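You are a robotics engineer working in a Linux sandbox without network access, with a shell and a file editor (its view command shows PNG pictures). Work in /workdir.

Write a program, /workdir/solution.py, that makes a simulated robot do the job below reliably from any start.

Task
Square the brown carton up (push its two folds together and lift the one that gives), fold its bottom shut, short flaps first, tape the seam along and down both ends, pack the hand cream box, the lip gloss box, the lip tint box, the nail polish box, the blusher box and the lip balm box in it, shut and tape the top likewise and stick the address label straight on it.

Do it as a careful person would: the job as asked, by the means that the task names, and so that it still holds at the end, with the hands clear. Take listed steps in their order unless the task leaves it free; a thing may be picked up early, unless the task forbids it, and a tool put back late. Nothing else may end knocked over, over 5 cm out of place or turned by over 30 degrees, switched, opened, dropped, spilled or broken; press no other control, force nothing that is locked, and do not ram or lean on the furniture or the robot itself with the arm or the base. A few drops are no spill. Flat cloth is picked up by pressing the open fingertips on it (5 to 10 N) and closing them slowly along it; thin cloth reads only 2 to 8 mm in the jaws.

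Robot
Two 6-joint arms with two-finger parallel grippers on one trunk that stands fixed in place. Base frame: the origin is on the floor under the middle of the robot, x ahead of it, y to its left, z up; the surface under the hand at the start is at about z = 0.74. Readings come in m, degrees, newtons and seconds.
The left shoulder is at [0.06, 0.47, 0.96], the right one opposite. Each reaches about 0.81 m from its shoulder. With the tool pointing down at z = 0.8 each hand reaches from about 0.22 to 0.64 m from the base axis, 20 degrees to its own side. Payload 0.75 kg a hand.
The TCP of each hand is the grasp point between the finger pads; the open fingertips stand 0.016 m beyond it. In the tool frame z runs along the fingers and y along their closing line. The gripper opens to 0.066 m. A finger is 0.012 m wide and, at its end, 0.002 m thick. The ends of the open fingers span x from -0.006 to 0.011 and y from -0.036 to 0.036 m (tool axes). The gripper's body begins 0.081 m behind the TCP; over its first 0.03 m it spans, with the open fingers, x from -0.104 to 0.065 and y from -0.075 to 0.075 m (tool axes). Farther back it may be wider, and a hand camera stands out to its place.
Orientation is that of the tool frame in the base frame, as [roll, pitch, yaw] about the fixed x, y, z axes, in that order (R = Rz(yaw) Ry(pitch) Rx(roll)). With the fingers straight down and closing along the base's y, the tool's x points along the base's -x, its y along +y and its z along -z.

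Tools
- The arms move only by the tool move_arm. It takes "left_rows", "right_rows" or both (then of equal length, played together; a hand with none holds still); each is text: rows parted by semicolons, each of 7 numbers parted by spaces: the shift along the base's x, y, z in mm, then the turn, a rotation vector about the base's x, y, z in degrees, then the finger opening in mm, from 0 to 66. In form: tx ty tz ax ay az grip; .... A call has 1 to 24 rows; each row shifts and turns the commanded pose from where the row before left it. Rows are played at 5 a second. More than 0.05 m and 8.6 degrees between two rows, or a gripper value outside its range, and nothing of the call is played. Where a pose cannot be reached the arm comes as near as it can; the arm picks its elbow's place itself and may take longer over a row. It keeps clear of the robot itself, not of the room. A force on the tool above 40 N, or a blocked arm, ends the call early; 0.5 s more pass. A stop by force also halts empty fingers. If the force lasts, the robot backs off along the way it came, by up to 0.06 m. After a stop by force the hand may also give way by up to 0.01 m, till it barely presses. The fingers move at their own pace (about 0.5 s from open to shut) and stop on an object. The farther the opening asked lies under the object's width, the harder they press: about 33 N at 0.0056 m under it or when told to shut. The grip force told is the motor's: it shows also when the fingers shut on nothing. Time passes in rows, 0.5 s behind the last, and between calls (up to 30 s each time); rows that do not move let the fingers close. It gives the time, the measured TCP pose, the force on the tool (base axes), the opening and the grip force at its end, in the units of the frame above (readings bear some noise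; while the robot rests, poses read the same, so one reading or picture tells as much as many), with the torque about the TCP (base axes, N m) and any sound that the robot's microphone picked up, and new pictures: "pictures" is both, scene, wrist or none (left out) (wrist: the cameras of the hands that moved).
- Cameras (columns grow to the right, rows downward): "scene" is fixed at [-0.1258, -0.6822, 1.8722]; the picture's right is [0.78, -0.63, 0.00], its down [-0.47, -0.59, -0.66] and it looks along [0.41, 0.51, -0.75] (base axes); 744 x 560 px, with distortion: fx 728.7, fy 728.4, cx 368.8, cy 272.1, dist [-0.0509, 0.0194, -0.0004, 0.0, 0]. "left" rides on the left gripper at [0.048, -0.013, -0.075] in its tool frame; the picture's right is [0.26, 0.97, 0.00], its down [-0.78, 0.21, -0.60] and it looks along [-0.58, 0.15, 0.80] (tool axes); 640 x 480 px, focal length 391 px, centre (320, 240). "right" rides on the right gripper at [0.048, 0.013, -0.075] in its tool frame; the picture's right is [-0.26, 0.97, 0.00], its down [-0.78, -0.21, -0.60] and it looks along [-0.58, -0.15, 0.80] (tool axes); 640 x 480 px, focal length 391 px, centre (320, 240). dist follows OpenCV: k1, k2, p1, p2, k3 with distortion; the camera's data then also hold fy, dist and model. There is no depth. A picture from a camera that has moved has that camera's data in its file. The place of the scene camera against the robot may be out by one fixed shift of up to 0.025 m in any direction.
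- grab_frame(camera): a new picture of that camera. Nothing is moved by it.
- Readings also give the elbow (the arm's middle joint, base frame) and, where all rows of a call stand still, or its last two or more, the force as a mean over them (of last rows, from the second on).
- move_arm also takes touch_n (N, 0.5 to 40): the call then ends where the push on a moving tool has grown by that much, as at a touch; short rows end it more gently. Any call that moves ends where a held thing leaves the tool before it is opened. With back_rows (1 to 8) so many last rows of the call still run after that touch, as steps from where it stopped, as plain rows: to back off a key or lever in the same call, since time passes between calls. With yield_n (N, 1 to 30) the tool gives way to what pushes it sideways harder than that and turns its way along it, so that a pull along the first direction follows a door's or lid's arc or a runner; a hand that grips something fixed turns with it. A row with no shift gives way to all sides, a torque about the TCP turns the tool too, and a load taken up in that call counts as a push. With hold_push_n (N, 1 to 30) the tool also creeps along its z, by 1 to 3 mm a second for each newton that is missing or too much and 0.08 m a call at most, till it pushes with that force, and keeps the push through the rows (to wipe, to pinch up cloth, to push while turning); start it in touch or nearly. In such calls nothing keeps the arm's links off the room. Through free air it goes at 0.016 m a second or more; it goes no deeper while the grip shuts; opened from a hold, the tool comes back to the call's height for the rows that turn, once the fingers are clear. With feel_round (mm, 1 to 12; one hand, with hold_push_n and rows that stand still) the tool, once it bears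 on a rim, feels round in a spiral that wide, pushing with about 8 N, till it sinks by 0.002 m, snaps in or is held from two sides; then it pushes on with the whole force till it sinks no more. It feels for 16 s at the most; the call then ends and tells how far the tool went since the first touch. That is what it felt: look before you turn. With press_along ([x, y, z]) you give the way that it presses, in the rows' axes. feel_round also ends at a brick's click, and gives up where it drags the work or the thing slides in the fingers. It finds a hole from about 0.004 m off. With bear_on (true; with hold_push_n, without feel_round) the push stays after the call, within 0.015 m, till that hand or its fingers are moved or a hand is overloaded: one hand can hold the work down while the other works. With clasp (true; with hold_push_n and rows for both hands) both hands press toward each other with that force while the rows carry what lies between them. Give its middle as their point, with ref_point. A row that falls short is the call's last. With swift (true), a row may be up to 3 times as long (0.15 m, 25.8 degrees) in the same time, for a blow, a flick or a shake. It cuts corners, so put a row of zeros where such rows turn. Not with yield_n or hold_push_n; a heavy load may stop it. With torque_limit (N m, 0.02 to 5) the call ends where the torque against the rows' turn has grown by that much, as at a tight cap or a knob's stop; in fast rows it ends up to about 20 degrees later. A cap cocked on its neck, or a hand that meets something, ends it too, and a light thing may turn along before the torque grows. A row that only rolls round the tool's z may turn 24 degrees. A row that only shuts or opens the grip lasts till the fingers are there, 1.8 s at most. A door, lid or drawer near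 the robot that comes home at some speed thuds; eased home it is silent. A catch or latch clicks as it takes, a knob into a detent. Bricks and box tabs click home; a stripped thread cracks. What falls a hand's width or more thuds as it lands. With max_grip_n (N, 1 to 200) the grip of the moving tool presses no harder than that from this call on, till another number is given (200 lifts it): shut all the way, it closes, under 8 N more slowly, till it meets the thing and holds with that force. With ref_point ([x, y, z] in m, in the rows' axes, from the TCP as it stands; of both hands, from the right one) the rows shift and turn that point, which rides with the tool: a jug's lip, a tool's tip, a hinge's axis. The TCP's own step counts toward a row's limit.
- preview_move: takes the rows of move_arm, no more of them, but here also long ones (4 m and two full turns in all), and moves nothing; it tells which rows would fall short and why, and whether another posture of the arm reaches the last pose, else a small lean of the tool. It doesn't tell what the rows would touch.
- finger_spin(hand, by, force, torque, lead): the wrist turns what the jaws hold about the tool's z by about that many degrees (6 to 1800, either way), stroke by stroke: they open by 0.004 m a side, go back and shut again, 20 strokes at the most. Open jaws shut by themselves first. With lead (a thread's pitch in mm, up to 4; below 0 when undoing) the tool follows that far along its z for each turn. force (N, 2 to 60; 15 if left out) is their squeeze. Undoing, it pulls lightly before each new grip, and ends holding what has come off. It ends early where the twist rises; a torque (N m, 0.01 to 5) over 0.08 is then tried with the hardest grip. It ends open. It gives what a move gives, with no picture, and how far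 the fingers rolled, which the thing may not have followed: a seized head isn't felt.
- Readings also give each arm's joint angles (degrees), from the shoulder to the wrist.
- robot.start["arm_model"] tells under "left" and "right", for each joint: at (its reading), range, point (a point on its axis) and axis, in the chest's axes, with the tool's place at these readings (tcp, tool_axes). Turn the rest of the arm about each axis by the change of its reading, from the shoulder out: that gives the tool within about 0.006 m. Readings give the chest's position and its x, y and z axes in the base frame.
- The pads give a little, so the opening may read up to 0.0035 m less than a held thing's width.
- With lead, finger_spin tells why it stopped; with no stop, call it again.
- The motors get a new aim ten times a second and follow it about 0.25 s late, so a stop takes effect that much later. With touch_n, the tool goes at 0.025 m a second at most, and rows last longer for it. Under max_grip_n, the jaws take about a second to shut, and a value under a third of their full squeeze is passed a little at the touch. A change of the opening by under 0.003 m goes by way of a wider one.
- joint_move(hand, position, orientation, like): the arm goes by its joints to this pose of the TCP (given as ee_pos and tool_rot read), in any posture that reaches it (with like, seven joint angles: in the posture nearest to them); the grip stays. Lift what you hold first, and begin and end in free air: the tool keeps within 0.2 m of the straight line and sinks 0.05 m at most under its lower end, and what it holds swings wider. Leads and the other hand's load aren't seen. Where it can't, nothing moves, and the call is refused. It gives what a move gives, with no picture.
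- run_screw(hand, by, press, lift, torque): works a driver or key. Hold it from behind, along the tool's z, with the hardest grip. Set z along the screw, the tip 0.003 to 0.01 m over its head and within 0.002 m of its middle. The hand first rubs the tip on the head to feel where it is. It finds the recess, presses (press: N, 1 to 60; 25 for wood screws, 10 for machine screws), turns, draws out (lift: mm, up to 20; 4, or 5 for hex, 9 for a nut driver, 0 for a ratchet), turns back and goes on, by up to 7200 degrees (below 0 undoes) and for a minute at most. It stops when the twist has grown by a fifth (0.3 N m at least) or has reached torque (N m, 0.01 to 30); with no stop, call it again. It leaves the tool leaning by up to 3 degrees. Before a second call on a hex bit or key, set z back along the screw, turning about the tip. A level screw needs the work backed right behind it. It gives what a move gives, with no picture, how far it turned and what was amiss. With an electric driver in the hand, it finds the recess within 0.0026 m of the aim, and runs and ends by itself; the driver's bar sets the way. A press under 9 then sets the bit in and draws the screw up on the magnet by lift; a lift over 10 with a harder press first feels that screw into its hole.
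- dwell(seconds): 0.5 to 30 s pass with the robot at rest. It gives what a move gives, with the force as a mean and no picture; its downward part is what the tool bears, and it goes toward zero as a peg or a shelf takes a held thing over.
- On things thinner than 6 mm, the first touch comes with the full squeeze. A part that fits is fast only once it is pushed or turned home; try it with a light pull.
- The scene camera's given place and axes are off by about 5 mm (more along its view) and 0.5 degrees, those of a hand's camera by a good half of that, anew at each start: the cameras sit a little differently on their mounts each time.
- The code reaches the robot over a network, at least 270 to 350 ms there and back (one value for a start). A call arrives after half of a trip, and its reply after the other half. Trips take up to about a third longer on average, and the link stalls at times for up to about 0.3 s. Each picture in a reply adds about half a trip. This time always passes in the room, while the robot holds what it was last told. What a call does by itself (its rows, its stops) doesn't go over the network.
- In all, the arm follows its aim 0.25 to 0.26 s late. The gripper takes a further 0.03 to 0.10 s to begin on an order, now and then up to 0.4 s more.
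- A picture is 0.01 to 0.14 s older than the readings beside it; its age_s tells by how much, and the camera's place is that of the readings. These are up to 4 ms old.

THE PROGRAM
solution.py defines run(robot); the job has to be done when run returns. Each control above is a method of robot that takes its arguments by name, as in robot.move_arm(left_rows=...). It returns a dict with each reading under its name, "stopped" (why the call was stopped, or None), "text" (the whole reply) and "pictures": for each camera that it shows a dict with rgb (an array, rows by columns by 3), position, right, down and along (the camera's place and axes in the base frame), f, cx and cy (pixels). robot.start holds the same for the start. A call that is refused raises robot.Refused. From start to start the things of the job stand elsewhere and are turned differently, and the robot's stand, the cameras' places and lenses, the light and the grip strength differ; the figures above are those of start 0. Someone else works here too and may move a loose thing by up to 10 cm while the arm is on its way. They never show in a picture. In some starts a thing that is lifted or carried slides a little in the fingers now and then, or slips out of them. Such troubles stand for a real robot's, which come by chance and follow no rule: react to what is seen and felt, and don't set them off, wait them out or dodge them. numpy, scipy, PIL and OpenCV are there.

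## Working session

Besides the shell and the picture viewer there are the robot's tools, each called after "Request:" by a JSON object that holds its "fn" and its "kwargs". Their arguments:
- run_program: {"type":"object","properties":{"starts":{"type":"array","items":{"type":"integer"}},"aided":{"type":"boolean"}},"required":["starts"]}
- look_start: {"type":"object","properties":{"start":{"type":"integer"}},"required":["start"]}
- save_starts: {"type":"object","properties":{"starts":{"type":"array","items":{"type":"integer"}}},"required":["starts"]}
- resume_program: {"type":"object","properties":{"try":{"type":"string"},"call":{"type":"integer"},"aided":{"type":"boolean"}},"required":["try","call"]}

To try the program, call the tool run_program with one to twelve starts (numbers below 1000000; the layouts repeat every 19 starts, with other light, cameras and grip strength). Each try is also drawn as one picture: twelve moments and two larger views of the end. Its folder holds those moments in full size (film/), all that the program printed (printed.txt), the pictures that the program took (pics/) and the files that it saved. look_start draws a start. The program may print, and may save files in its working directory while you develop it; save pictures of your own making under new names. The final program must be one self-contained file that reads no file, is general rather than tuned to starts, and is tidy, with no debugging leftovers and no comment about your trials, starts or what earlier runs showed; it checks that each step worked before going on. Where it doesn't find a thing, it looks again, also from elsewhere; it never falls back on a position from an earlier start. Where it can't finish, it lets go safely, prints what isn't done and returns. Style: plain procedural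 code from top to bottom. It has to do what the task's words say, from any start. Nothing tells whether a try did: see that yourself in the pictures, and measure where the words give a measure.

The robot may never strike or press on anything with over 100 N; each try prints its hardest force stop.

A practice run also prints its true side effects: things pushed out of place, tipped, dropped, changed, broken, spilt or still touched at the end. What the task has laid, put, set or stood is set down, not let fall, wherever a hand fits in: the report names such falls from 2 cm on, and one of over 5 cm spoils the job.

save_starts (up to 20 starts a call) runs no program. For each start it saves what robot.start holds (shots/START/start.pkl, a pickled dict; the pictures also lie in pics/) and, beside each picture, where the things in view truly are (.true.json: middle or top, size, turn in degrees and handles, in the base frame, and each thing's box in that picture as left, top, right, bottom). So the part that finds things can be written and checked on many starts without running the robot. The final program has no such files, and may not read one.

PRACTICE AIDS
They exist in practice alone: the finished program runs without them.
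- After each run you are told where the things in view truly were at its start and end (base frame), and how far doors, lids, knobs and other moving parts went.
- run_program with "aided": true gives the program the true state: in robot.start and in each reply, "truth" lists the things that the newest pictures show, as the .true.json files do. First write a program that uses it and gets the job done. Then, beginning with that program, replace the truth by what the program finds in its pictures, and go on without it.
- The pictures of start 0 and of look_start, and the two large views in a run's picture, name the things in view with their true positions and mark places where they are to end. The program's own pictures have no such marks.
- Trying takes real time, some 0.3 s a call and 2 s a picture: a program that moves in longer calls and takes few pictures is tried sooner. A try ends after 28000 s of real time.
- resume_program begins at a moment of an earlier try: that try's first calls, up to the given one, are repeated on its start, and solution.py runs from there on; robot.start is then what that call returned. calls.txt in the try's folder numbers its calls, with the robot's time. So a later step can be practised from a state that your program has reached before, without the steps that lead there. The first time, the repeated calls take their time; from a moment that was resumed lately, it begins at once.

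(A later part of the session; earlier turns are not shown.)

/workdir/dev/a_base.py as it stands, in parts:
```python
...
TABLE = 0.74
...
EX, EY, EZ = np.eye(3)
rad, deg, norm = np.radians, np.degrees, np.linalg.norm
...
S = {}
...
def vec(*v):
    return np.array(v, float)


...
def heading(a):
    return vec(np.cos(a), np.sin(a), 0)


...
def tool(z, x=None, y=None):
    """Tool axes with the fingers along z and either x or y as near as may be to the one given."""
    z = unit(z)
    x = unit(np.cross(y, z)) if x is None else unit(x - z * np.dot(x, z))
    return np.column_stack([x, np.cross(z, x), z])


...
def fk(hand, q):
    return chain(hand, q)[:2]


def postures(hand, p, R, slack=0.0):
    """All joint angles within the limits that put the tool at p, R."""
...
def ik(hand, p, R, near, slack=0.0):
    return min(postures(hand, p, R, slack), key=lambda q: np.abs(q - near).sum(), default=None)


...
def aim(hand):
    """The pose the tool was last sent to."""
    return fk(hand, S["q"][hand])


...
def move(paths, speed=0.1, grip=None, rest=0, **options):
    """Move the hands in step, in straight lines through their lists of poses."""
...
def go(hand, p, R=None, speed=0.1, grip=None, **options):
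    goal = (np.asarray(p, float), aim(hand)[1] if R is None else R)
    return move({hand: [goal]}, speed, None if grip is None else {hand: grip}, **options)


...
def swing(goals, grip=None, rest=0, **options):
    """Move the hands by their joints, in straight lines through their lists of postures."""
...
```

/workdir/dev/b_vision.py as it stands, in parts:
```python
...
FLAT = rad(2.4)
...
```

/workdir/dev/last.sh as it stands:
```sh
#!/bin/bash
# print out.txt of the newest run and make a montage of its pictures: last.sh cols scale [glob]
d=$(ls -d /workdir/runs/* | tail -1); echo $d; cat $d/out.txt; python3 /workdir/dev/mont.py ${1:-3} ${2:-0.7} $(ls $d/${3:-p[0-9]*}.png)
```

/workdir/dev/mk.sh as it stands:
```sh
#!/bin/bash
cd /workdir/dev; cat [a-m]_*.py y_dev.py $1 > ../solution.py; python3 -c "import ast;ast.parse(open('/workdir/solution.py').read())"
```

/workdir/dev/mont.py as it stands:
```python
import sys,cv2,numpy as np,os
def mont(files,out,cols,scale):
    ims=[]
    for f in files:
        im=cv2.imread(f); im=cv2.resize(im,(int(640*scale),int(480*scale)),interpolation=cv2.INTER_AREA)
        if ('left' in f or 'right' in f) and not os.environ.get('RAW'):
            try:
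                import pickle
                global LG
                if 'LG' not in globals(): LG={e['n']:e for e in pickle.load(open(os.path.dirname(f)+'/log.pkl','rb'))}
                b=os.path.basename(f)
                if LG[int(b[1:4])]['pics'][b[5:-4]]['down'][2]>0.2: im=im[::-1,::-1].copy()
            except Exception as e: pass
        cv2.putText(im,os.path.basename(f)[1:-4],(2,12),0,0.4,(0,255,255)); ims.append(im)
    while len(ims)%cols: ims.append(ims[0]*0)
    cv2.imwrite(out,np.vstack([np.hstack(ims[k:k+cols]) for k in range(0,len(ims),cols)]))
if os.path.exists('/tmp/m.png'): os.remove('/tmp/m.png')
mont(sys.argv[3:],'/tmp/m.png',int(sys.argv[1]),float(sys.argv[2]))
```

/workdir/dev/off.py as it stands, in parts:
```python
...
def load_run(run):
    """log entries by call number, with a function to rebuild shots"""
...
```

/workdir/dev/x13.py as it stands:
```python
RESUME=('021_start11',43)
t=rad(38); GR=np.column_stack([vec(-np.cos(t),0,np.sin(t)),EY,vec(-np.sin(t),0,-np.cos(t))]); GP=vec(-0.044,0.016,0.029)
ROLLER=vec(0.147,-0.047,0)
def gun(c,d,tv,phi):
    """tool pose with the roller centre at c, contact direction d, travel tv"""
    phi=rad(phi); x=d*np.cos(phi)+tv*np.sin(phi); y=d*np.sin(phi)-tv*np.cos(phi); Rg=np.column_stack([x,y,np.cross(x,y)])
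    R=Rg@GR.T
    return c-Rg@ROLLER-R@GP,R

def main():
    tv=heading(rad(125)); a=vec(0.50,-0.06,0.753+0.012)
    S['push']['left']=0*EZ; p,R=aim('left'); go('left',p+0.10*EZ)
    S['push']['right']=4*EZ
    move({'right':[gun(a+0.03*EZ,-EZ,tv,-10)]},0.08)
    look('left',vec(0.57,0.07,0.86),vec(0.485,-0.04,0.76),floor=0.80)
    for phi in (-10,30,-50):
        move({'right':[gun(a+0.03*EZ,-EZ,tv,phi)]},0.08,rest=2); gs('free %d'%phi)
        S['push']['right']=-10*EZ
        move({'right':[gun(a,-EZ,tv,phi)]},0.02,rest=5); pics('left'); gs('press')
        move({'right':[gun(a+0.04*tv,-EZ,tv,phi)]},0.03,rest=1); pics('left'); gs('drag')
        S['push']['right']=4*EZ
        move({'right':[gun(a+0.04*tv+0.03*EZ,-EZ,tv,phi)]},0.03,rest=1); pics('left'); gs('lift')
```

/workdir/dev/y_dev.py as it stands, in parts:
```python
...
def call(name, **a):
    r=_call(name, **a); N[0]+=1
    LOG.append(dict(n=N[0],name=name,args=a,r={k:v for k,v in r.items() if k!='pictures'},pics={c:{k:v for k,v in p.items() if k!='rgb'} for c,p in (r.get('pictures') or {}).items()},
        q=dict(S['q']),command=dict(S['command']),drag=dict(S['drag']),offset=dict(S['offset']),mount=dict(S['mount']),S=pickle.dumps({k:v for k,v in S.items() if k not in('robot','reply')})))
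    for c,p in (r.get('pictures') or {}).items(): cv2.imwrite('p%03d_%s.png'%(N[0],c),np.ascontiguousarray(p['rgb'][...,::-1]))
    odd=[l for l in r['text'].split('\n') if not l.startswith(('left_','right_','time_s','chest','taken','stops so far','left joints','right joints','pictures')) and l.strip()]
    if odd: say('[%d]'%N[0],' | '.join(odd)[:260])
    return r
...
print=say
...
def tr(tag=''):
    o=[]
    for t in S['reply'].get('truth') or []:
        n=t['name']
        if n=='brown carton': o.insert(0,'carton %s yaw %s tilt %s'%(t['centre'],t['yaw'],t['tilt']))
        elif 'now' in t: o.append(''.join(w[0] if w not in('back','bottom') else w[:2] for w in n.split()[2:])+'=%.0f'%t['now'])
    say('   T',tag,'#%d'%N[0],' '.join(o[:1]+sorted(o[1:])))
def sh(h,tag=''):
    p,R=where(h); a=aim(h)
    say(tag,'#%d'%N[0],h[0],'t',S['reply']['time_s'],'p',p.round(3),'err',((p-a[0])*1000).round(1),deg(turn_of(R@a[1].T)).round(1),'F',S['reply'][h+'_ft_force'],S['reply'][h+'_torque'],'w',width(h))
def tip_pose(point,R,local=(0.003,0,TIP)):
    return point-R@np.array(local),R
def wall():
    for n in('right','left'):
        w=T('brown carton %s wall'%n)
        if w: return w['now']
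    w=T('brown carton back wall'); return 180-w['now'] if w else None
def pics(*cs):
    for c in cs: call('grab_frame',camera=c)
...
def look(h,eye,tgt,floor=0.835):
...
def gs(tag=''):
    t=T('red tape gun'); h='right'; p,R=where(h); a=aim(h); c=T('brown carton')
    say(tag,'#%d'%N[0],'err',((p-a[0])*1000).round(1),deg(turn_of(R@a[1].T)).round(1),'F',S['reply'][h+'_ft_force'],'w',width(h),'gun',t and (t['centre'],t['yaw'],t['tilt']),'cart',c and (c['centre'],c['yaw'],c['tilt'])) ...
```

```bash
cd /workdir/dev; python3 - <<'E'
exec(open('off.py').read())
exec(open('x13.py').read())
for hd in (125,110,95):
  tv=heading(rad(hd)); a=vec(0.49,-0.09,0.765)
  print(hd)
  for phi in (-50,-10,20,38):
    print(phi,[deg(q).round() for q in postures('right',*gun(a,-EZ,tv,phi),slack=1)])
E
```

```text
125
-50 [array([  70.,   42.,   76.,  -79.,   59., -126.]), array([ 70.,  42.,  76., 101., -59.,  54.])]
-10 [array([  47.,   20.,   97.,  -52.,   20., -130.]), array([ 47.,  20.,  97., 128., -20.,  50.])]
20 [array([ 25.,  22., 100.,  73.,  21., 117.]), array([  25.,   22.,  100., -107.,  -21.,  -63.])]
38 [array([ 14.,  32.,  96.,  89.,  39., 110.]), array([ 14.,  32.,  96., -91., -39., -70.])]
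110
-50 [array([  69.,   59.,   44.,  -69.,   76., -138.]), array([ 69.,  59.,  44., 111., -76.,  42.])]
-10 [array([  52.,   24.,   91.,  -59.,   36., -112.]), array([ 52.,  24.,  91., 121., -36.,  68.])]
20 [array([ 30.,  17., 109.,  87.,   4., 115.]), array([ 30.,  17., 109., -93.,  -4., -65.])]
38 [array([ 18.,  23., 113., 118.,  27.,  90.]), array([ 18.,  23., 113., -62., -27., -90.])]
95
-50 []
-10 [array([  55.,   29.,   81.,  -58.,   52., -104.]), array([ 55.,  29.,  81., 122., -52.,  76.])]
20 [array([ 38.,  14., 113., -91.,  15., -54.]), array([ 38.,  14., 113.,  89., -15., 126.])]
38 [array([ 26.,  16., 125., 169.,  22.,  53.]), array([  26.,   16.,  125.,  -11.,  -22., -127.])]
```

```bash
cd /workdir/dev; python3 - <<'E'
s=open('/workdir/dev/x13.py').read()
s=s[:s.index('def main')]+'''
def main():
    tv=heading(rad(125)); a=vec(0.49,-0.07,0.753+0.012)
    S['push']['left']=0*EZ; p,R=aim('left'); go('left',p+0.10*EZ)
    S['push']['right']=4*EZ
    move({'right':[gun(a+0.03*EZ,-EZ,tv,-10)]},0.08)
    look('left',vec(0.54,0.09,0.89),vec(0.475,-0.05,0.76),floor=0.79)
    for phi in (-10,36):
        swing({'right':[ik('right',*gun(a+0.06*EZ,-EZ,tv,phi),S['q']['right'])]})
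        move({'right':[gun(a+0.03*EZ,-EZ,tv,phi)]},0.08,rest=2); gs('free %d'%phi)
        S['push']['right']=-10*EZ
        move({'right':[gun(a,-EZ,tv,phi)]},0.02,rest=5); pics('left'); gs('press')
        move({'right':[gun(a+0.04*tv,-EZ,tv,phi)]},0.03,rest=1); pics('left'); gs('drag')
        S['push']['right']=4*EZ
        move({'right':[gun(a+0.04*tv+0.04*EZ,-EZ,tv,phi)]},0.03,rest=1); pics('left'); gs('lift')
'''
open('/workdir/dev/x13.py','w').write(s)
E
./mk.sh x13.py; python3 mock.py | grep -v "gun None" | cut -c1-100
```

```text
free -10 #48 err [0.7 1.2 6.3] [ 0.5 -0.6  0.2] F [0, 0, 0] w 0.0 gun ([0.457, 0.005, 0.954], -44.0,
press #50 err [ -2.4  -3.4 -14.9] [-1.1  1.4 -0.4] F [0, 0, 0] w 0.0 gun ([0.457, 0.005, 0.954], -44
drag #52 err [ -2.3  -3.4 -15.1] [-1.2  1.4 -0.4] F [0, 0, 0] w 0.0 gun ([0.457, 0.005, 0.954], -44.
lift #54 err [0.7 1.  6.4] [ 0.5 -0.6  0.2] F [0, 0, 0] w 0.0 gun ([0.457, 0.005, 0.954], -44.0, 92)
free 36 #56 err [1.3 0.8 5.8] [ 0.5 -0.5 -0.1] F [0, 0, 0] w 0.0 gun ([0.457, 0.005, 0.954], -44.0, 
press #58 err [ -4.   -2.2 -14.1] [-1.2  1.1  0.3] F [0, 0, 0] w 0.0 gun ([0.457, 0.005, 0.954], -44
drag #60 err [ -3.8  -2.6 -14.1] [-1.3  1.1  0.2] F [0, 0, 0] w 0.0 gun ([0.457, 0.005, 0.954], -44.
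lift #62 err [1.1 0.8 5.8] [ 0.5 -0.4 -0.1] F [0, 0, 0] w 0.0 gun ([0.457, 0.005, 0.954], -44.0, 92)
CKPT end call 62 t 32.3
```

Request:
{"fn": "resume_program", "kwargs": {"try": "021_start11", "call": 43, "aided": true}}

```text
start 11: the program ran to its end; ended at 149 s after 19 calls; force stops 0; side effects: pc gun is still touched; picture: runs/022_start11/film.png
truly, at the start (base frame, m): brown carton middle [0.466, 0.104, 0.742], turned -91.0 degrees; hand cream box middle [0.587, 0.385, 0.762], turned -92.0 degrees; brown carton inside top [0.424, 0.105, 0.813], turned -91.0 degrees; lip gloss box middle [0.589, 0.46, 0.758], turned -92.0 degrees; lip tint box middle [0.445, 0.313, 0.759], turned -92.0 degrees; nail polish box middle [0.585, 0.31, 0.762], turned -92.0 degrees; blusher box middle [0.447, 0.388, 0.757], turned -92.0 degrees; lip balm box middle [0.449, 0.463, 0.758], turned -92.0 degrees; address label middle [0.441, -0.398, 0.82], turned -84.0 degrees; brown carton back bottom flap middle [0.379, -0.034, 0.751], turned to 0.0 degrees (shut 90.0, open 0.0); brown carton front bottom flap middle [0.382, 0.106, 0.742], turned to 0.0 degrees (shut 90.0, open 0.0); brown carton right bottom flap middle [0.382, -0.064, 0.744], turned to -0.0 degrees (shut 90.0, open 0.0); brown carton left bottom flap middle [0.387, 0.136, 0.748], turned to 0.0 degrees (shut 90.0, open 0.0); brown carton back wall middle [0.463, -0.036, 0.751], turned to 178.0 degrees (shut 90.0, open 0.0); brown carton right wall middle [0.462, -0.067, 0.744], turned to 2.0 degrees (shut 90.0, open 0.0); brown carton left wall middle [0.467, 0.134, 0.748], turned to 2.0 degrees (shut 90.0, open 0.0)
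truly, at the end (base frame, m): hand cream box middle [0.587, 0.385, 0.762], turned -92.0 degrees; brown carton inside top [0.427, 0.104, 0.813], turned -92.0 degrees; lip gloss box middle [0.589, 0.46, 0.758], turned -92.0 degrees; lip tint box middle [0.445, 0.313, 0.759], turned -92.0 degrees; nail polish box middle [0.585, 0.31, 0.762], turned -92.0 degrees; blusher box middle [0.447, 0.388, 0.757], turned -92.0 degrees; lip balm box middle [0.449, 0.463, 0.758], turned -92.0 degrees; address label middle [0.441, -0.398, 0.82], turned -84.0 degrees; red tape gun middle [0.527, -0.151, 0.893], turned 155.0 degrees; brown carton back wall middle [0.464, -0.037, 0.751], turned to 178.0 degrees (shut 90.0, open 0.0); brown carton back top flap middle [0.548, -0.04, 0.751], turned to 0.0 degrees (shut 90.0, open 0.0); brown carton front top flap middle [0.553, 0.1, 0.742], turned to -0.0 degrees (shut 90.0, open 0.0); brown carton left wall middle [0.47, 0.133, 0.748], turned to 2.0 degrees (shut 90.0, open 0.0); brown carton left top flap middle [0.55, 0.13, 0.748], turned to 0.4 degrees (shut 90.0, open 0.0); brown carton back bottom flap middle [0.38, -0.034, 0.751], turned to 0.0 degrees (shut 90.0, open 0.0); brown carton right bottom flap middle [0.383, -0.064, 0.744], turned to 0.0 degrees (shut 90.0, open 0.0)
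truly, parts that move: brown carton back bottom flap turns from 90 (shut) to 0 (open) degrees: 0 at the start, 0 to 0 on the way, 0 at the end; brown carton front bottom flap turns from 90 (shut) to 0 (open) degrees: 0 at the start, 0 to 0 on the way, 0 at the end; brown carton right bottom flap turns from 90 (shut) to 0 (open) degrees: -0 at the start, -0 to -0 on the way, 0 at the end; brown carton left bottom flap turns from 90 (shut) to 0 (open) degrees: 0 at the start, 0 to 0 on the way, 0 at the end; brown carton back wall turns from 90 (shut) to 0 (open) degrees: 178 at the start, 178 to 178 on the way, 178 at the end; brown carton right wall turns from 90 (shut) to 0 (open) degrees: 2 at the start, 2 to 2 on the way, 2 at the end; brown carton left wall turns from 90 (shut) to 0 (open) degrees: 2 at the start, 2 to 2 on the way, 2 at the end; brown carton back top flap turns from 90 (shut) to 0 (open) degrees: 0 at the start, 0 to 0 on the way, 0 at the end
```

```bash
cd /workdir/dev; ./last.sh 4 0.65
```

```text
/workdir/runs/022_start11
free -10 #48 err [-0.4  1.2  2.2] [ 0.8  0.2 -0.5] F [0.7, 1.0, 1.0] w 0.0214 gun ([0.502, -0.085, 0.949], -34.0, 93) cart None
press #50 err [-1.6 -1.7 -7.7] [-0.2  1.  -0.7] F [0.9, 1.1, 7.6] w 0.0214 gun ([0.499, -0.089, 0.909], -47.0, 91) cart None
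drag #52 err [ 2.7 -4.9 -7.1] [-0.7  0.5 -0.7] F [-5.0, -9.7, 3.6] w 0.0214 gun ([0.481, -0.06, 0.911], -47.0, 91) cart None
lift #54 err [-0.5  2.4 -9.1] [-0.2  0.7 -0.5] F [2.2, 2.0, -11.9] w 0.0214 gun ([0.478, -0.052, 0.949], -45.0, 92) cart None
free 36 #56 err [2.  0.4 1.2] [-0.5 -1.1  0.1] F [1.1, -1.3, 0.2] w 0.0214 gun ([0.552, -0.184, 0.89], 154.0, 76) cart None
press #58 err [ -3.5  -2.3 -15.6] [-1.6  0.5  0.4] F [-0.6, -0.7, 3.2] w 0.0214 gun ([0.546, -0.188, 0.844], 156.0, 74) cart None
drag #60 err [ -4.1  -2.  -20.2] [-1.   2.4 -0.5] F [12.8, 3.8, -8.2] w 0.0214 gun ([0.521, -0.154, 0.84], 156.0, 73) cart None
lift #62 err [-0.6  1.1 -7.1] [-1.   0.   0.3] F [2.4, 0.0, -10.6] w 0.0214 gun ([0.526, -0.151, 0.892], 155.0, 75) cart None
CKPT end call 62 t 148.1
```

View /tmp/m.png

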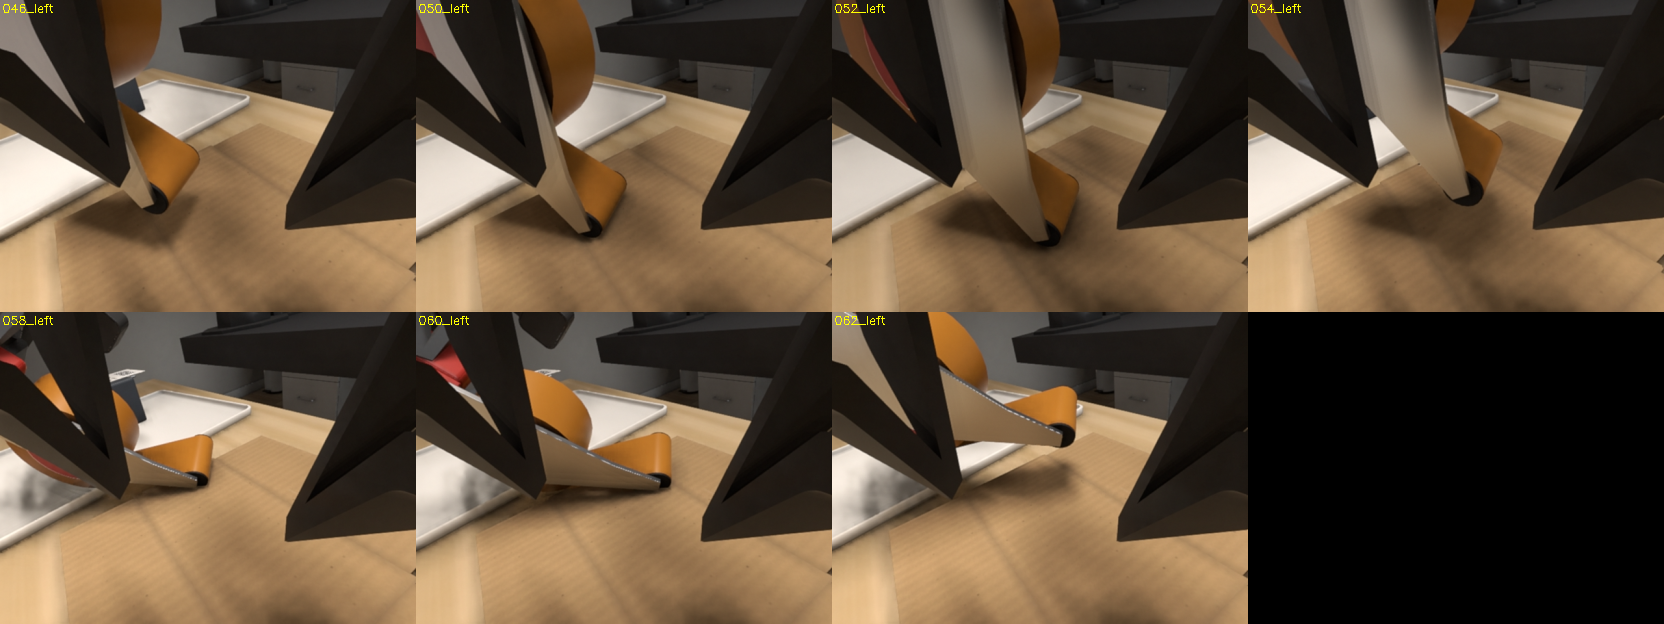

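```bash
cd /workdir/dev; python3 - <<'E'
import cv2,numpy as np
d='/workdir/runs/018_start11/'
def crop(f,cx,cy,r=70):
    im=cv2.imread(f); im=(255*(im/255.)**0.6).astype(np.uint8)
    im=cv2.copyMakeBorder(im,100,100,100,100,cv2.BORDER_CONSTANT)
    return cv2.resize(im[cy+100-r:cy+100+r,cx+100-r:cx+100+r],(480,480),interpolation=cv2.INTER_CUBIC)
a=[crop(d+'p016_right.png',245,370,55),crop(d+'p017_right.png',360,250),crop(d+'p019_right.png',225,150),crop(d+'p022_right.png',370,240),crop(d+'p026_left.png',345,150),crop(d+'p027_left.png',520,120)]
cv2.imwrite('/tmp/m.png',np.vstack([np.hstack(a[:3]),np.hstack(a[3:])]))
E
```

```text
(no output)
```

View /tmp/m.png

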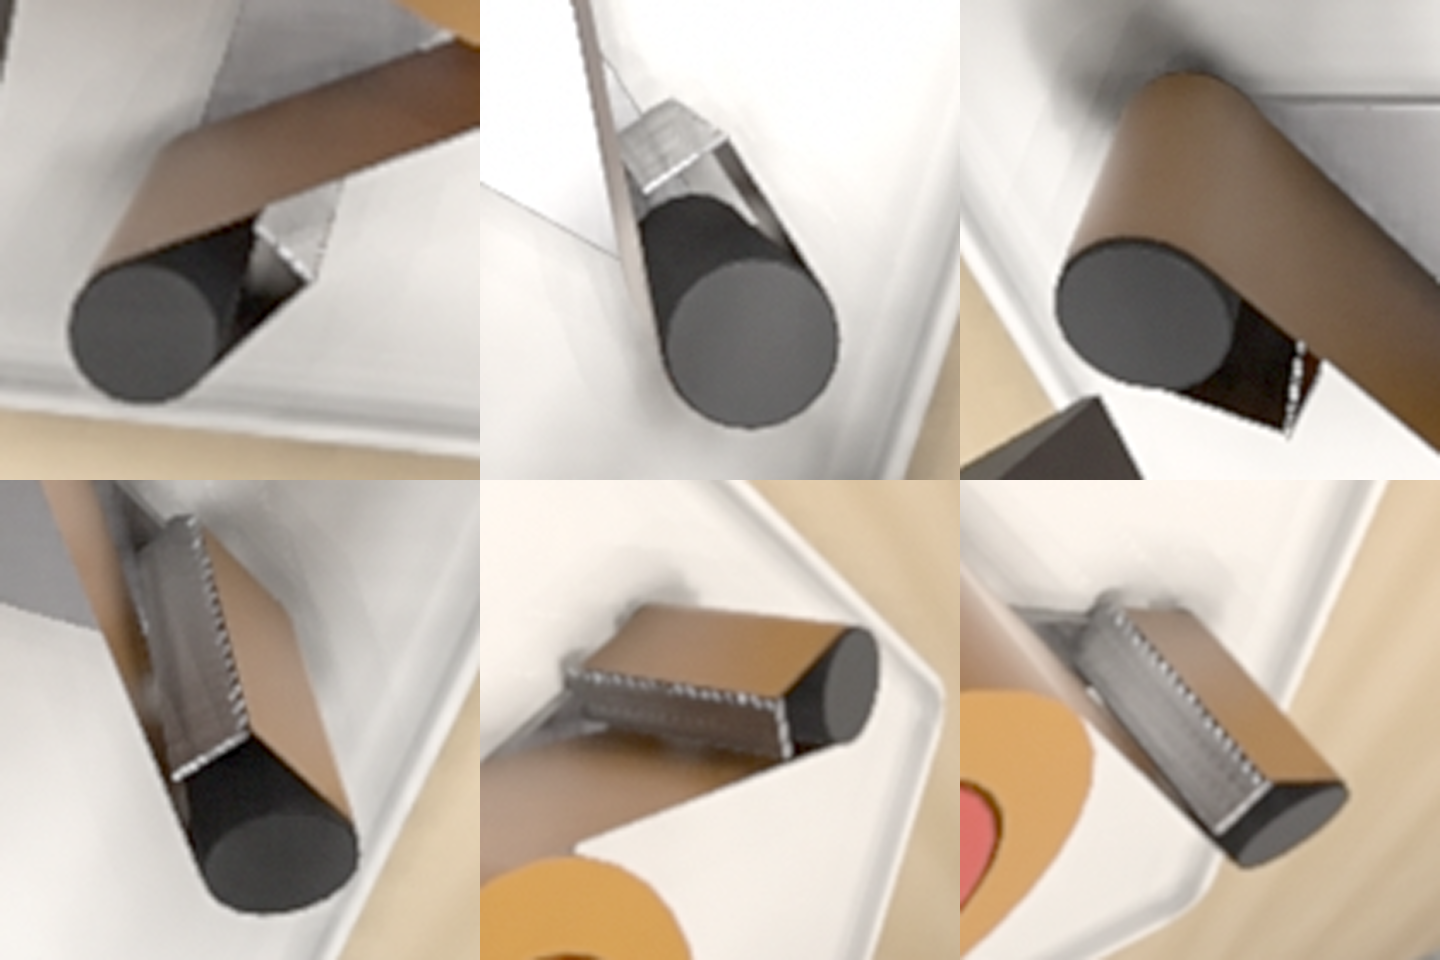

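```bash
cd /workdir/dev
cat x8.py; cut -c1-170 ../runs/015*/out.txt; cut -c1-170 ../runs/017*/out.txt | grep "   T"
```

```text
RESUME=('014_start11','half')
def main():
    x,y,yaw=S['flat']; X=heading(yaw); Y=heading(yaw+np.pi/2); o=vec(x+0.002,y-0.002,TABLE)-0.022*X
    def L(a,z,t=21):
        t=rad(t); return tip_pose(o+X*a+EZ*z,tool(X*np.sin(t)-EZ*np.cos(t),x=X),(0.008,0,TIP))
    def Rr(a,z,t=20):
        t=rad(t); return tip_pose(o+X*a+EZ*z,tool(-X*np.sin(t)-EZ*np.cos(t),x=-X),(0.008,0,TIP))
    def arc(a,t=20,r=0.14):
        a=rad(a); return Rr(0.1+r*np.cos(a),0.003+r*np.sin(a),t)
    S['push']={'left':3*X,'right':-4*X-5*EZ}
    move({'left':[L(-0.100,0.004,28)],'right':[arc(75,42)]},0.03,pictures='scene'); sh('left');sh('right');tr()
    S['push']={'left':0*X,'right':-3.5*X-10*EZ}
    move({'left':[L(-0.110,0.004,28)],'right':[arc(76,42)]},0.02); sh('left');sh('right');tr()
    move({'left':[L(-0.12,0.06,28),L(-0.22,0.16,10)]},0.1); sh('right');tr()
    for a in (85,95,105):
        S['push']['right']=-2.5*X-10*EZ
        move({'right':[arc(a,45)]},0.03); sh('right');tr()
    pics('scene','right')
    ckpt('over')
    for a in (115,125,135):
        S['push']['right']=-1.5*X-7*EZ
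        move({'right':[arc(a,50)]},0.03); sh('right');tr()
    pics('scene','right')
    S['push']['right']=0*X
    move({'right':[arc(120,50),arc(105,45,0.145),arc(95,45,0.16),arc(80,45,0.2)]},0.06,pictures='both'); tr('right off')
    call('dwell',seconds=5); tr('later')
resumed /workdir/runs/014_start11/ck_half.pkl
 #35 l t 85.5 p [0.478 0.243 0.756] err [ 0.3 -0.9  1.6] [ 0.2 -0.3 -0.1] F [2.0, 2.1, 2.9] [0.16, -0.09, 0.02] w 0.066
 #35 r t 85.5 p [ 0.47  -0.02   0.889] err [-2.8  4.   4.4] [ 0.4 -0.5  0.1] F [-9.4, -11.6, 6.7] [0.02, -0.18, -0.07] w 0.0662
   T  #35 lw=81 babof=0 baw=99 fbof=0 ftf=0 lbof=0 ltf=0 rbof=-0
 #36 l t 87.3 p [0.478 0.248 0.756] err [-0.  -5.3  1.5] [-0.4 -0.2 -0.8] F [9.3, -5.3, -2.5] [-0.01, -0.09, -0.1] w 0.066
 #36 r t 87.3 p [ 0.471 -0.017  0.889] err [-2.1  4.1  3.9] [ 0.4 -1.   0.9] F [-9.7, -9.6, 9.9] [0.25, -0.52, -0.36] w 0.0659
   T  #36 lw=81 babof=0 batf=0 baw=99 ftf=0 lbof=0 ltf=0 rbof=-0
 #37 r t 90.3 p [ 0.471 -0.017  0.889] err [-2.1  4.4  3.9] [ 0.4 -1.   1. ] F [-8.6, -7.6, 9.6] [0.25, -0.43, -0.29] w 0.0659
   T  #37 rbof=-0 babof=0 batf=0 baw=99 lbof=0 ltf=0 lw=81
 #38 r t 92.0 p [0.471 0.003 0.891] err [-2.4  2.6  2.7] [ 0.1 -0.9  0.7] F [-7.0, -7.9, 9.8] [-0.01, 0.04, 0.24] w 0.0659
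   T  #38 rbof=-0 babof=0 batf=0 baw=91 lbof=0 ltf=0 lw=89
 #39 r t 93.9 p [0.471 0.026 0.885] err [-2.6  1.2 -3.6] [-0.4 -0.7  1. ] F [-8.4, -8.6, 2.1] [0.09, -0.17, -0.21] w 0.066
   T  #39 rbof=-0 babof=0 batf=0 baw=81 lbof=0 ltf=0 lw=99
 #40 r t 95.7 p [0.466 0.049 0.87 ] err [ -8.2   0.6 -13.5] [-1.3  0.7  1.1] F [-14.0, -13.0, 1.3] [0.17, -0.16, -0.25] w 0.066
   T  #40 rbof=-0 babof=0 batf=0 baw=115 lbof=0 ltf=1 lw=65
CKPT over call 42 t 95.7
 #43 r t 98.7 p [0.472 0.067 0.866] err [-2.1 -3.5 -8.2] [-1.   0.3  0.2] F [-10.6, -13.3, 3.7] [-0.19, 0.07, 0.19] w 0.066
   T  #43 carton [0.465, 0.178, 0.784] yaw -91.0 tilt 25 babof=0 batf=0 baw=119 fbof=0 lbof=0 rbof=-0 rtf=0 rw=61
 #44 r t 100.5 p [0.481 0.082 0.856] err [ 6.6 -9.9 -6.3] [-0.8 -0.  -0.7] F [-16.3, -19.1, 4.3] [0.25, -0.15, -0.19] w 0.066
   T  #44 carton [0.471, 0.183, 0.781] yaw -92.0 tilt 24 babof=0 batf=0 baw=98 fbof=0 lbof=0 rbof=-0 rtf=0 rw=82
 #45 r t 102.6 p [0.484 0.1   0.839] err [  9.2 -10.3  -7.6] [-1.   0.2 -0.8] F [-16.7, -21.9, 4.7] [0.28, -0.12, -0.24] w 0.066
   T  #45 carton [0.475, 0.207, 0.773] yaw -92.0 tilt 18 babof=0 batf=0 baw=96 fbof=0 lbof=0 rbof=-0 rtf=0 rw=84
   T right off #48 baw=139 babof=0 batf=0 lbof=0 ltf=1 lw=41 rtf=-0 rw=41
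   T later #49 baw=139 babof=0 batf=0 lbof=0 ltf=1 lw=41 rtf=-0 rw=41
CKPT end call 49 t 114.2
   T  #40 carton [0.465, 0.121, 0.742] yaw -90.0 tilt 0 babof=0 baw=89 lbof=0 lw=91 rbof=-0 rtf=0 rw=91
   T  #41 carton [0.465, 0.121, 0.742] yaw -90.0 tilt 0 babof=0 fbof=0 lbof=21 lw=91 rbof=-0 rtf=0 rw=91
   T  #42 carton [0.468, 0.12, 0.742] yaw -91.0 tilt 0 babof=0 baw=89 fbof=0 lbof=56 lw=91 rbof=-0 rtf=0 rw=91
   T  #43 carton [0.51, 0.129, 0.742] yaw -90.0 tilt 0 babof=0 batf=0 baw=94 fbof=-1 lbof=52 lw=86 rbof=1 rtf=0 rw=86
   T released #44 carton [0.515, 0.138, 0.742] yaw -90.0 tilt 1 babof=0 baw=96 fbof=-2 lbof=40 rbof=2 rtf=0 rw=84
   T  #45 carton [0.515, 0.138, 0.742] yaw -90.0 tilt 1 babof=0 baw=96 fbof=-2 lbof=39 rbof=2 rtf=0 rw=84
   T  #46 carton [0.515, 0.138, 0.742] yaw -90.0 tilt 1 babof=0 baw=96 fbof=-2 lbof=39 rbof=2 rtf=0 rw=84
   T  #47 carton [0.515, 0.138, 0.742] yaw -90.0 tilt 1 babof=0 baw=96 fbof=-2 lbof=39 rbof=2 rtf=0 rw=84
   T released #48 carton [0.515, 0.138, 0.743] yaw -90.0 tilt 1 babof=0 baw=96 fbof=-2 lbof=39 rbof=2 rtf=0 rw=84
```

```bash
cd /workdir/dev; cat x9.py; tail -8 ../runs/016*/out.txt | cut -c1-200; sed -n '30,45p' ../runs/016*/calls.txt | cut -c1-100; python3 - <<'E'
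exec(open('off.py').read())
L,shot=load_run('016')
e=L[38]; print([k for k in e]); 
for t in e['r']['truth']:
    if 'carton' in t['name']: print({k:v for k,v in t.items() if k in('name','centre','now','pivot')})
print(fk('right',e['q']['right']),fk('left',e['q']['left'])[0])
E
```

```text
RESUME=('016_start11',38)
def main():
    x,y,yaw=S['flat']; X=heading(yaw); Y=heading(yaw+np.pi/2); o=S['o']
    RF=tool(Y*np.cos(rad(12))+0.35*X-EZ*np.sin(rad(12)),x=-EZ)
    def F(a,b,z=0.07): return tip_pose(o+X*a+Y*b+EZ*z,RF)
    def fl(a,r): a=rad(a); return F(-0.1+r*np.sin(a)-0.005*np.cos(a),-0.0445-r*np.cos(a)-0.005*np.sin(a))
    q=posture_for('left',[F(-0.14,-0.11,0.2),F(-0.135,-0.105),fl(90,0.05),fl(140,0.04)]); say(deg(q).round())
    swing({'left':[q]},grip={'left':0.0})
    move({'left':[F(-0.135,-0.105)]},0.08,pictures='both'); sh('left'); tr()
    move({'left':[fl(0,0.06),fl(15,0.06),fl(30,0.058)]},0.04); sh('left'); tr()
    move({'left':[fl(45,0.056),fl(60,0.054)]},0.04,pictures='both'); sh('left'); tr()
    move({'left':[fl(75,0.052),fl(90,0.05)]},0.04); sh('left'); tr()
    move({'left':[fl(75,0.052),fl(60,0.06),fl(40,0.1)]},0.05,pictures='both'); tr('released')
    move({'left':[fl(15,0.1),fl(10,0.06),fl(30,0.058),fl(60,0.054),fl(90,0.05),fl(105,0.047)]},0.05); sh('left'); tr()
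    move({'left':[fl(120,0.045)]},0.04); sh('left'); tr()
    move({'left':[fl(140,0.042)]},0.04,pictures='both'); sh('left'); tr()
    move({'left':[fl(120,0.045),fl(90,0.05),fl(60,0.06),fl(40,0.1)]},0.05,pictures='both'); tr('released')
  File "solution.py", line 770, in main
    move({'left':[F(-0.135,-0.105)]},0.08,pictures='both'); sh('left'); tr()
    ~~~~^^^^^^^^^^^^^^^^^^^^^^^^^^^^^^^^^^^^^^^^^^^^^^^^^^
  File "solution.py", line 244, in move
    raise Unfinished("the %s hand cannot reach %s" % (h, np.round(last[h][0], 2)))
<run_path>.Unfinished: the left hand cannot reach [0.36 0.27 0.82]

CKPT end call 39 t 97.8
30 80.5 s move_arm
31 82.0 s move_arm
32 82.4 s grab_frame
33 82.9 s grab_frame
34 83.4 s grab_frame
35 85.5 s move_arm
36 87.2 s move_arm
37 90.2 s move_arm
38 91.9 s move_arm
39 97.8 s move_arm
['n', 'name', 'args', 'r', 'pics', 'q', 'command', 'drag', 'offset', 'mount', 'S']
{'name': 'brown carton', 'centre': [0.468, 0.12, 0.742]}
{'name': 'brown carton right wall', 'centre': [0.466, 0.019, 0.814], 'pivot': [0.466, 0.02, 0.743], 'now': 90.4}
{'name': 'brown carton right bottom flap', 'centre': [0.386, 0.02, 0.814], 'pivot': [0.422, 0.02, 0.813], 'now': -0.0}
{'name': 'brown carton right top flap', 'centre': [0.546, 0.017, 0.813], 'pivot': [0.51, 0.018, 0.813], 'now': 0.0}
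{'name': 'brown carton back wall', 'centre': [0.468, 0.121, 0.885], 'pivot': [0.466, 0.021, 0.883], 'now': 89.6}
{'name': 'brown carton back bottom flap', 'centre': [0.384, 0.123, 0.885], 'pivot': [0.42, 0.122, 0.885], 'now': 0.0}
{'name': 'brown carton back top flap', 'centre': [0.552, 0.119, 0.885], 'pivot': [0.516, 0.12, 0.885], 'now': 0.0}
{'name': 'brown carton left wall', 'centre': [0.47, 0.222, 0.814], 'pivot': [0.47, 0.221, 0.884], 'now': 90.4}
{'name': 'brown carton left top flap', 'centre': [0.55, 0.221, 0.814], 'pivot': [0.514, 0.221, 0.814], 'now': 0.0}
(array([0.4732, 0.0024, 0.8883]), array([[ 0.013 ,  0.9998,  0.013 ],
       [ 0.707 , -0.0183,  0.707 ],
       [ 0.7071,  0.    , -0.7071]])) [0.4798 0.3598 0.9144]
```

```bash
cd /workdir/dev; cat > x14.py <<'E'
RESUME=('016_start11',38)
def main():
    X=heading(rad(-90.5)); Y=heading(rad(-0.5)); o=vec(0.473,0.123,TABLE)
    RL=tool(-EZ+0.15*X,x=X)
    def top(a,x0=0.04,dz=0): a=rad(a); return tip_pose(o+X*(x0+0.14*np.cos(a))+EZ*(0.006+0.14*np.sin(a)+dz),RL)
    swing({'left':[ik('left',*top(90,dz=0.07),S['q']['left'])]})
    move({'left':[top(90,dz=0.01)]},0.06)
    S['push']['left']=-2*X-10*EZ
    move({'left':[top(90)]},0.03); sh('left'); tr()
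    S['push']['right']=0*X
    p,R=aim('right'); go('right',p+0.08*X+0.03*EZ); sh('left'); tr()
    S['push']['left']=-1*X-8*EZ
    for a in (100,110,120,130,140,150,160):
        move({'left':[top(a)]},0.04); sh('left'); tr()
    pics('scene','right')
    S['push']['left']=0*X
    move({'left':[top(a,dz=0.002) for a in (150,135,120,105)]+[top(95,dz=0.01),top(95,dz=0.05)]},0.05,pictures='both'); tr('off')
    call('dwell',seconds=10); pics('scene'); tr('later')
E
./mk.sh x14.py; python3 mock.py | tail -3 | cut -c1-100
```

```text
CKPT end call 54 t 36.2
```

Request:
{"fn": "resume_program", "kwargs": {"try": "016_start11", "call": 38, "aided": true}}

```text
start 11: the program ran to its end; ended at 131 s after 16 calls; force stops 2, the hardest at 48 N; side effects: none; picture: runs/023_start11/film.png
truly, at the start (base frame, m): brown carton middle [0.466, 0.104, 0.742], turned -91.0 degrees; hand cream box middle [0.587, 0.385, 0.762], turned -92.0 degrees; brown carton inside top [0.424, 0.105, 0.813], turned -91.0 degrees; lip gloss box middle [0.589, 0.46, 0.758], turned -92.0 degrees; lip tint box middle [0.445, 0.313, 0.759], turned -92.0 degrees; nail polish box middle [0.585, 0.31, 0.762], turned -92.0 degrees; blusher box middle [0.447, 0.388, 0.757], turned -92.0 degrees; lip balm box middle [0.449, 0.463, 0.758], turned -92.0 degrees; address label middle [0.441, -0.398, 0.82], turned -84.0 degrees; brown carton back bottom flap middle [0.379, -0.034, 0.751], turned to 0.0 degrees (shut 90.0, open 0.0); brown carton front bottom flap middle [0.382, 0.106, 0.742], turned to 0.0 degrees (shut 90.0, open 0.0); brown carton right bottom flap middle [0.382, -0.064, 0.744], turned to -0.0 degrees (shut 90.0, open 0.0); brown carton left bottom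 flap middle [0.387, 0.136, 0.748], turned to 0.0 degrees (shut 90.0, open 0.0); brown carton back wall middle [0.463, -0.036, 0.751], turned to 178.0 degrees (shut 90.0, open 0.0); brown carton right wall middle [0.462, -0.067, 0.744], turned to 2.0 degrees (shut 90.0, open 0.0); brown carton left wall middle [0.467, 0.134, 0.748], turned to 2.0 degrees (shut 90.0, open 0.0)
truly, at the end (base frame, m): brown carton middle [0.472, 0.12, 0.742], turned -93.0 degrees; hand cream box middle [0.587, 0.385, 0.762], turned -92.0 degrees; lip gloss box middle [0.589, 0.46, 0.758], turned -92.0 degrees; blusher box middle [0.447, 0.388, 0.757], turned -92.0 degrees; lip balm box middle [0.449, 0.463, 0.758], turned -92.0 degrees; address label middle [0.441, -0.398, 0.82], turned -84.0 degrees; brown carton back wall middle [0.472, 0.125, 0.885], turned to 88.3 degrees (shut 90.0, open 0.0); brown carton back top flap middle [0.555, 0.121, 0.885], turned to 0.0 degrees (shut 90.0, open 0.0); brown carton back bottom flap middle [0.388, 0.128, 0.885], turned to 0.0 degrees (shut 90.0, open 0.0); brown carton right wall middle [0.467, 0.021, 0.814], turned to 91.7 degrees (shut 90.0, open 0.0); brown carton right top flap middle [0.547, 0.017, 0.814], turned to 0.0 degrees (shut 90.0, open 0.0); brown carton right bottom flap middle [0.387, 0.024, 0.814], turned to -0.0 degrees (shut 90.0, open 0.0); brown carton left bottom flap middle [0.396, 0.228, 0.814], turned to 0.0 degrees (shut 90.0, open 0.0); red tape gun middle [0.462, -0.255, 0.774], turned 6.0 degrees; brown carton front top flap middle [0.555, 0.116, 0.742], turned to 0.5 degrees (shut 90.0, open 0.0); brown carton front bottom flap middle [0.388, 0.124, 0.742], turned to 0.4 degrees (shut 90.0, open 0.0)
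truly, parts that move: brown carton back bottom flap turns from 90 (shut) to 0 (open) degrees: 0 at the start, 0 to 0 on the way, 0 at the end; brown carton front bottom flap turns from 90 (shut) to 0 (open) degrees: 0 at the start, 0 to 0.4 on the way, 0.4 at the end; brown carton right bottom flap turns from 90 (shut) to 0 (open) degrees: -0 at the start, -0 to -0 on the way, -0 at the end; brown carton left bottom flap turns from 90 (shut) to 0 (open) degrees: 0 at the start, 0 to 0 on the way, 0 at the end; brown carton back wall turns from 90 (shut) to 0 (open) degrees: 178 at the start, 45 to 178 on the way, 88.3 at the end; brown carton right wall turns from 90 (shut) to 0 (open) degrees: 2 at the start, 2 to 135 on the way, 91.7 at the end; brown carton left wall turns from 90 (shut) to 0 (open) degrees: 2 at the start, 2 to 135 on the way, 135 at the end; brown carton left top flap turns from 90 (shut) to 0 (open) degrees: 0 at the start, 0 to 0 on the way, 0 at the end
```

```bash
cd /workdir/dev; ./last.sh 3 0.65 | cut -c1-150
```

```text
/workdir/runs/023_start11
 #41 l t 98.1 p [0.472 0.091 0.903] err [-0.4  2.5  1.9] [ 0.2 -0.1  0. ] F [4.9, -4.2, 16.9] [0.35, 0.13, -0.06] w 0.0654
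   T  #41 carton [0.468, 0.12, 0.742] yaw -91.0 tilt 0 babof=0 batf=0 baw=89 lbof=0 ltf=0 lw=91 rbof=-0 rtf=0 rw=91
 #42 l t 100.0 p [0.472 0.089 0.903] err [-0.9  0.5  2.1] [-0.2 -0.3  0. ] F [0.6, -2.7, 13.2] [0.19, 0.02, -0.02] w 0.0654
   T  #42 carton [0.468, 0.12, 0.742] yaw -91.0 tilt 0 babof=0 batf=0 baw=90 lbof=0 ltf=0 lw=90 rbof=-0 rtf=0 rw=90
 #43 l t 101.6 p [0.472 0.111 0.902] err [-0.8 -1.4  2.6] [ 0.1 -0.  -0.2] F [9.3, -9.4, 7.3] [0.21, -0.04, -0.02] w 0.0659
   T  #43 carton [0.468, 0.12, 0.742] yaw -91.0 tilt 0 babof=0 batf=0 baw=81 lbof=0 ltf=0 lw=99 rbof=-0 rtf=0 rw=99
 #44 l t 103.3 p [0.473 0.137 0.896] err [0.1 0.7 2.8] [ 0.1  0.2 -0.2] F [8.0, -5.4, 8.1] [0.14, 0.2, -0.02] w 0.0659
   T  #44 carton [0.468, 0.12, 0.742] yaw -91.0 tilt 0 babof=0 batf=0 baw=70 lbof=0 ltf=0 lw=110 rbof=-0 rtf=0 rw=110
 #45 l t 104.9 p [0.476 0.165 0.88 ] err [ 3.2  6.7 -2.9] [0.7 0.3 0.5] F [11.1, -5.7, 3.9] [0.24, 0.07, -0.04] w 0.066
   T  #45 carton [0.471, 0.117, 0.742] yaw -91.0 tilt 0 babof=0 batf=0 baw=56 lbof=0 ltf=0 lw=124 rbof=-0 rtf=0 rw=124
 #46 l t 106.6 p [0.476 0.183 0.863] err [ 2.2  4.8 -5.6] [0.7 0.3 0.3] F [13.1, -7.6, 0.3] [0.2, 0.07, -0.12] w 0.0659
   T  #46 carton [0.472, 0.115, 0.742] yaw -91.0 tilt 0 babof=0 batf=0 baw=45 lbof=0 ltf=0 lw=135 rbof=-0 rtf=0 rw=135
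 #47 l t 108.3 p [0.475 0.186 0.863] err [ 1.  -9.9 11.5] [-1.4 -1.   0.7] F [10.0, -9.4, 10.9] [0.18, 0.43, 0.03] w 0.0657
   T  #47 carton [0.472, 0.116, 0.742] yaw -91.0 tilt 0 babof=0 batf=0 baw=45 lbof=0 ltf=0 lw=135 rbof=-0 rtf=0 rw=135
[48] stopped in row 4 (left hand): the force on the tool passed its limit at 43 N (the readings are from after the stop); the commanded pose is now th
 #48 l t 110.2 p [0.475 0.186 0.863] err [0. 0. 0.] [0. 0. 0.] F [-6.1, 3.4, 0.1] [-0.14, -0.19, 0.07] w 0.0659
   T  #48 carton [0.471, 0.116, 0.742] yaw -91.0 tilt 0 babof=0 batf=0 baw=45 lbof=0 ltf=0 lw=135 rbof=-0 rtf=0 rw=135
[49] stopped in row 7 (left hand): the force on the tool passed its limit at 48 N (the readings are from after the stop); the commanded pose is now th
 #49 l t 112.4 p [0.475 0.187 0.864] err [0. 0. 0.] [0. 0. 0.] F [-7.1, 3.9, 0.2] [-0.09, -0.24, 0.06] w 0.0658
   T  #49 carton [0.472, 0.116, 0.742] yaw -91.0 tilt 0 babof=0 batf=0 baw=45 fbof=0 lbof=0 ltf=0 lw=135 rbof=-0 rw=135
   T off #52 carton [0.472, 0.12, 0.742] yaw -93.0 tilt 0 babof=0 batf=0 baw=88 fbof=0 ftf=0 lbof=0 rbof=-0 rtf=0 rw=92
   T later #54 carton [0.472, 0.12, 0.742] yaw -93.0 tilt 0 babof=0 batf=0 baw=88 fbof=0 ftf=0 lbof=0 rbof=-0 rtf=0 rw=92
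CKPT end call 54 t 130.4
```

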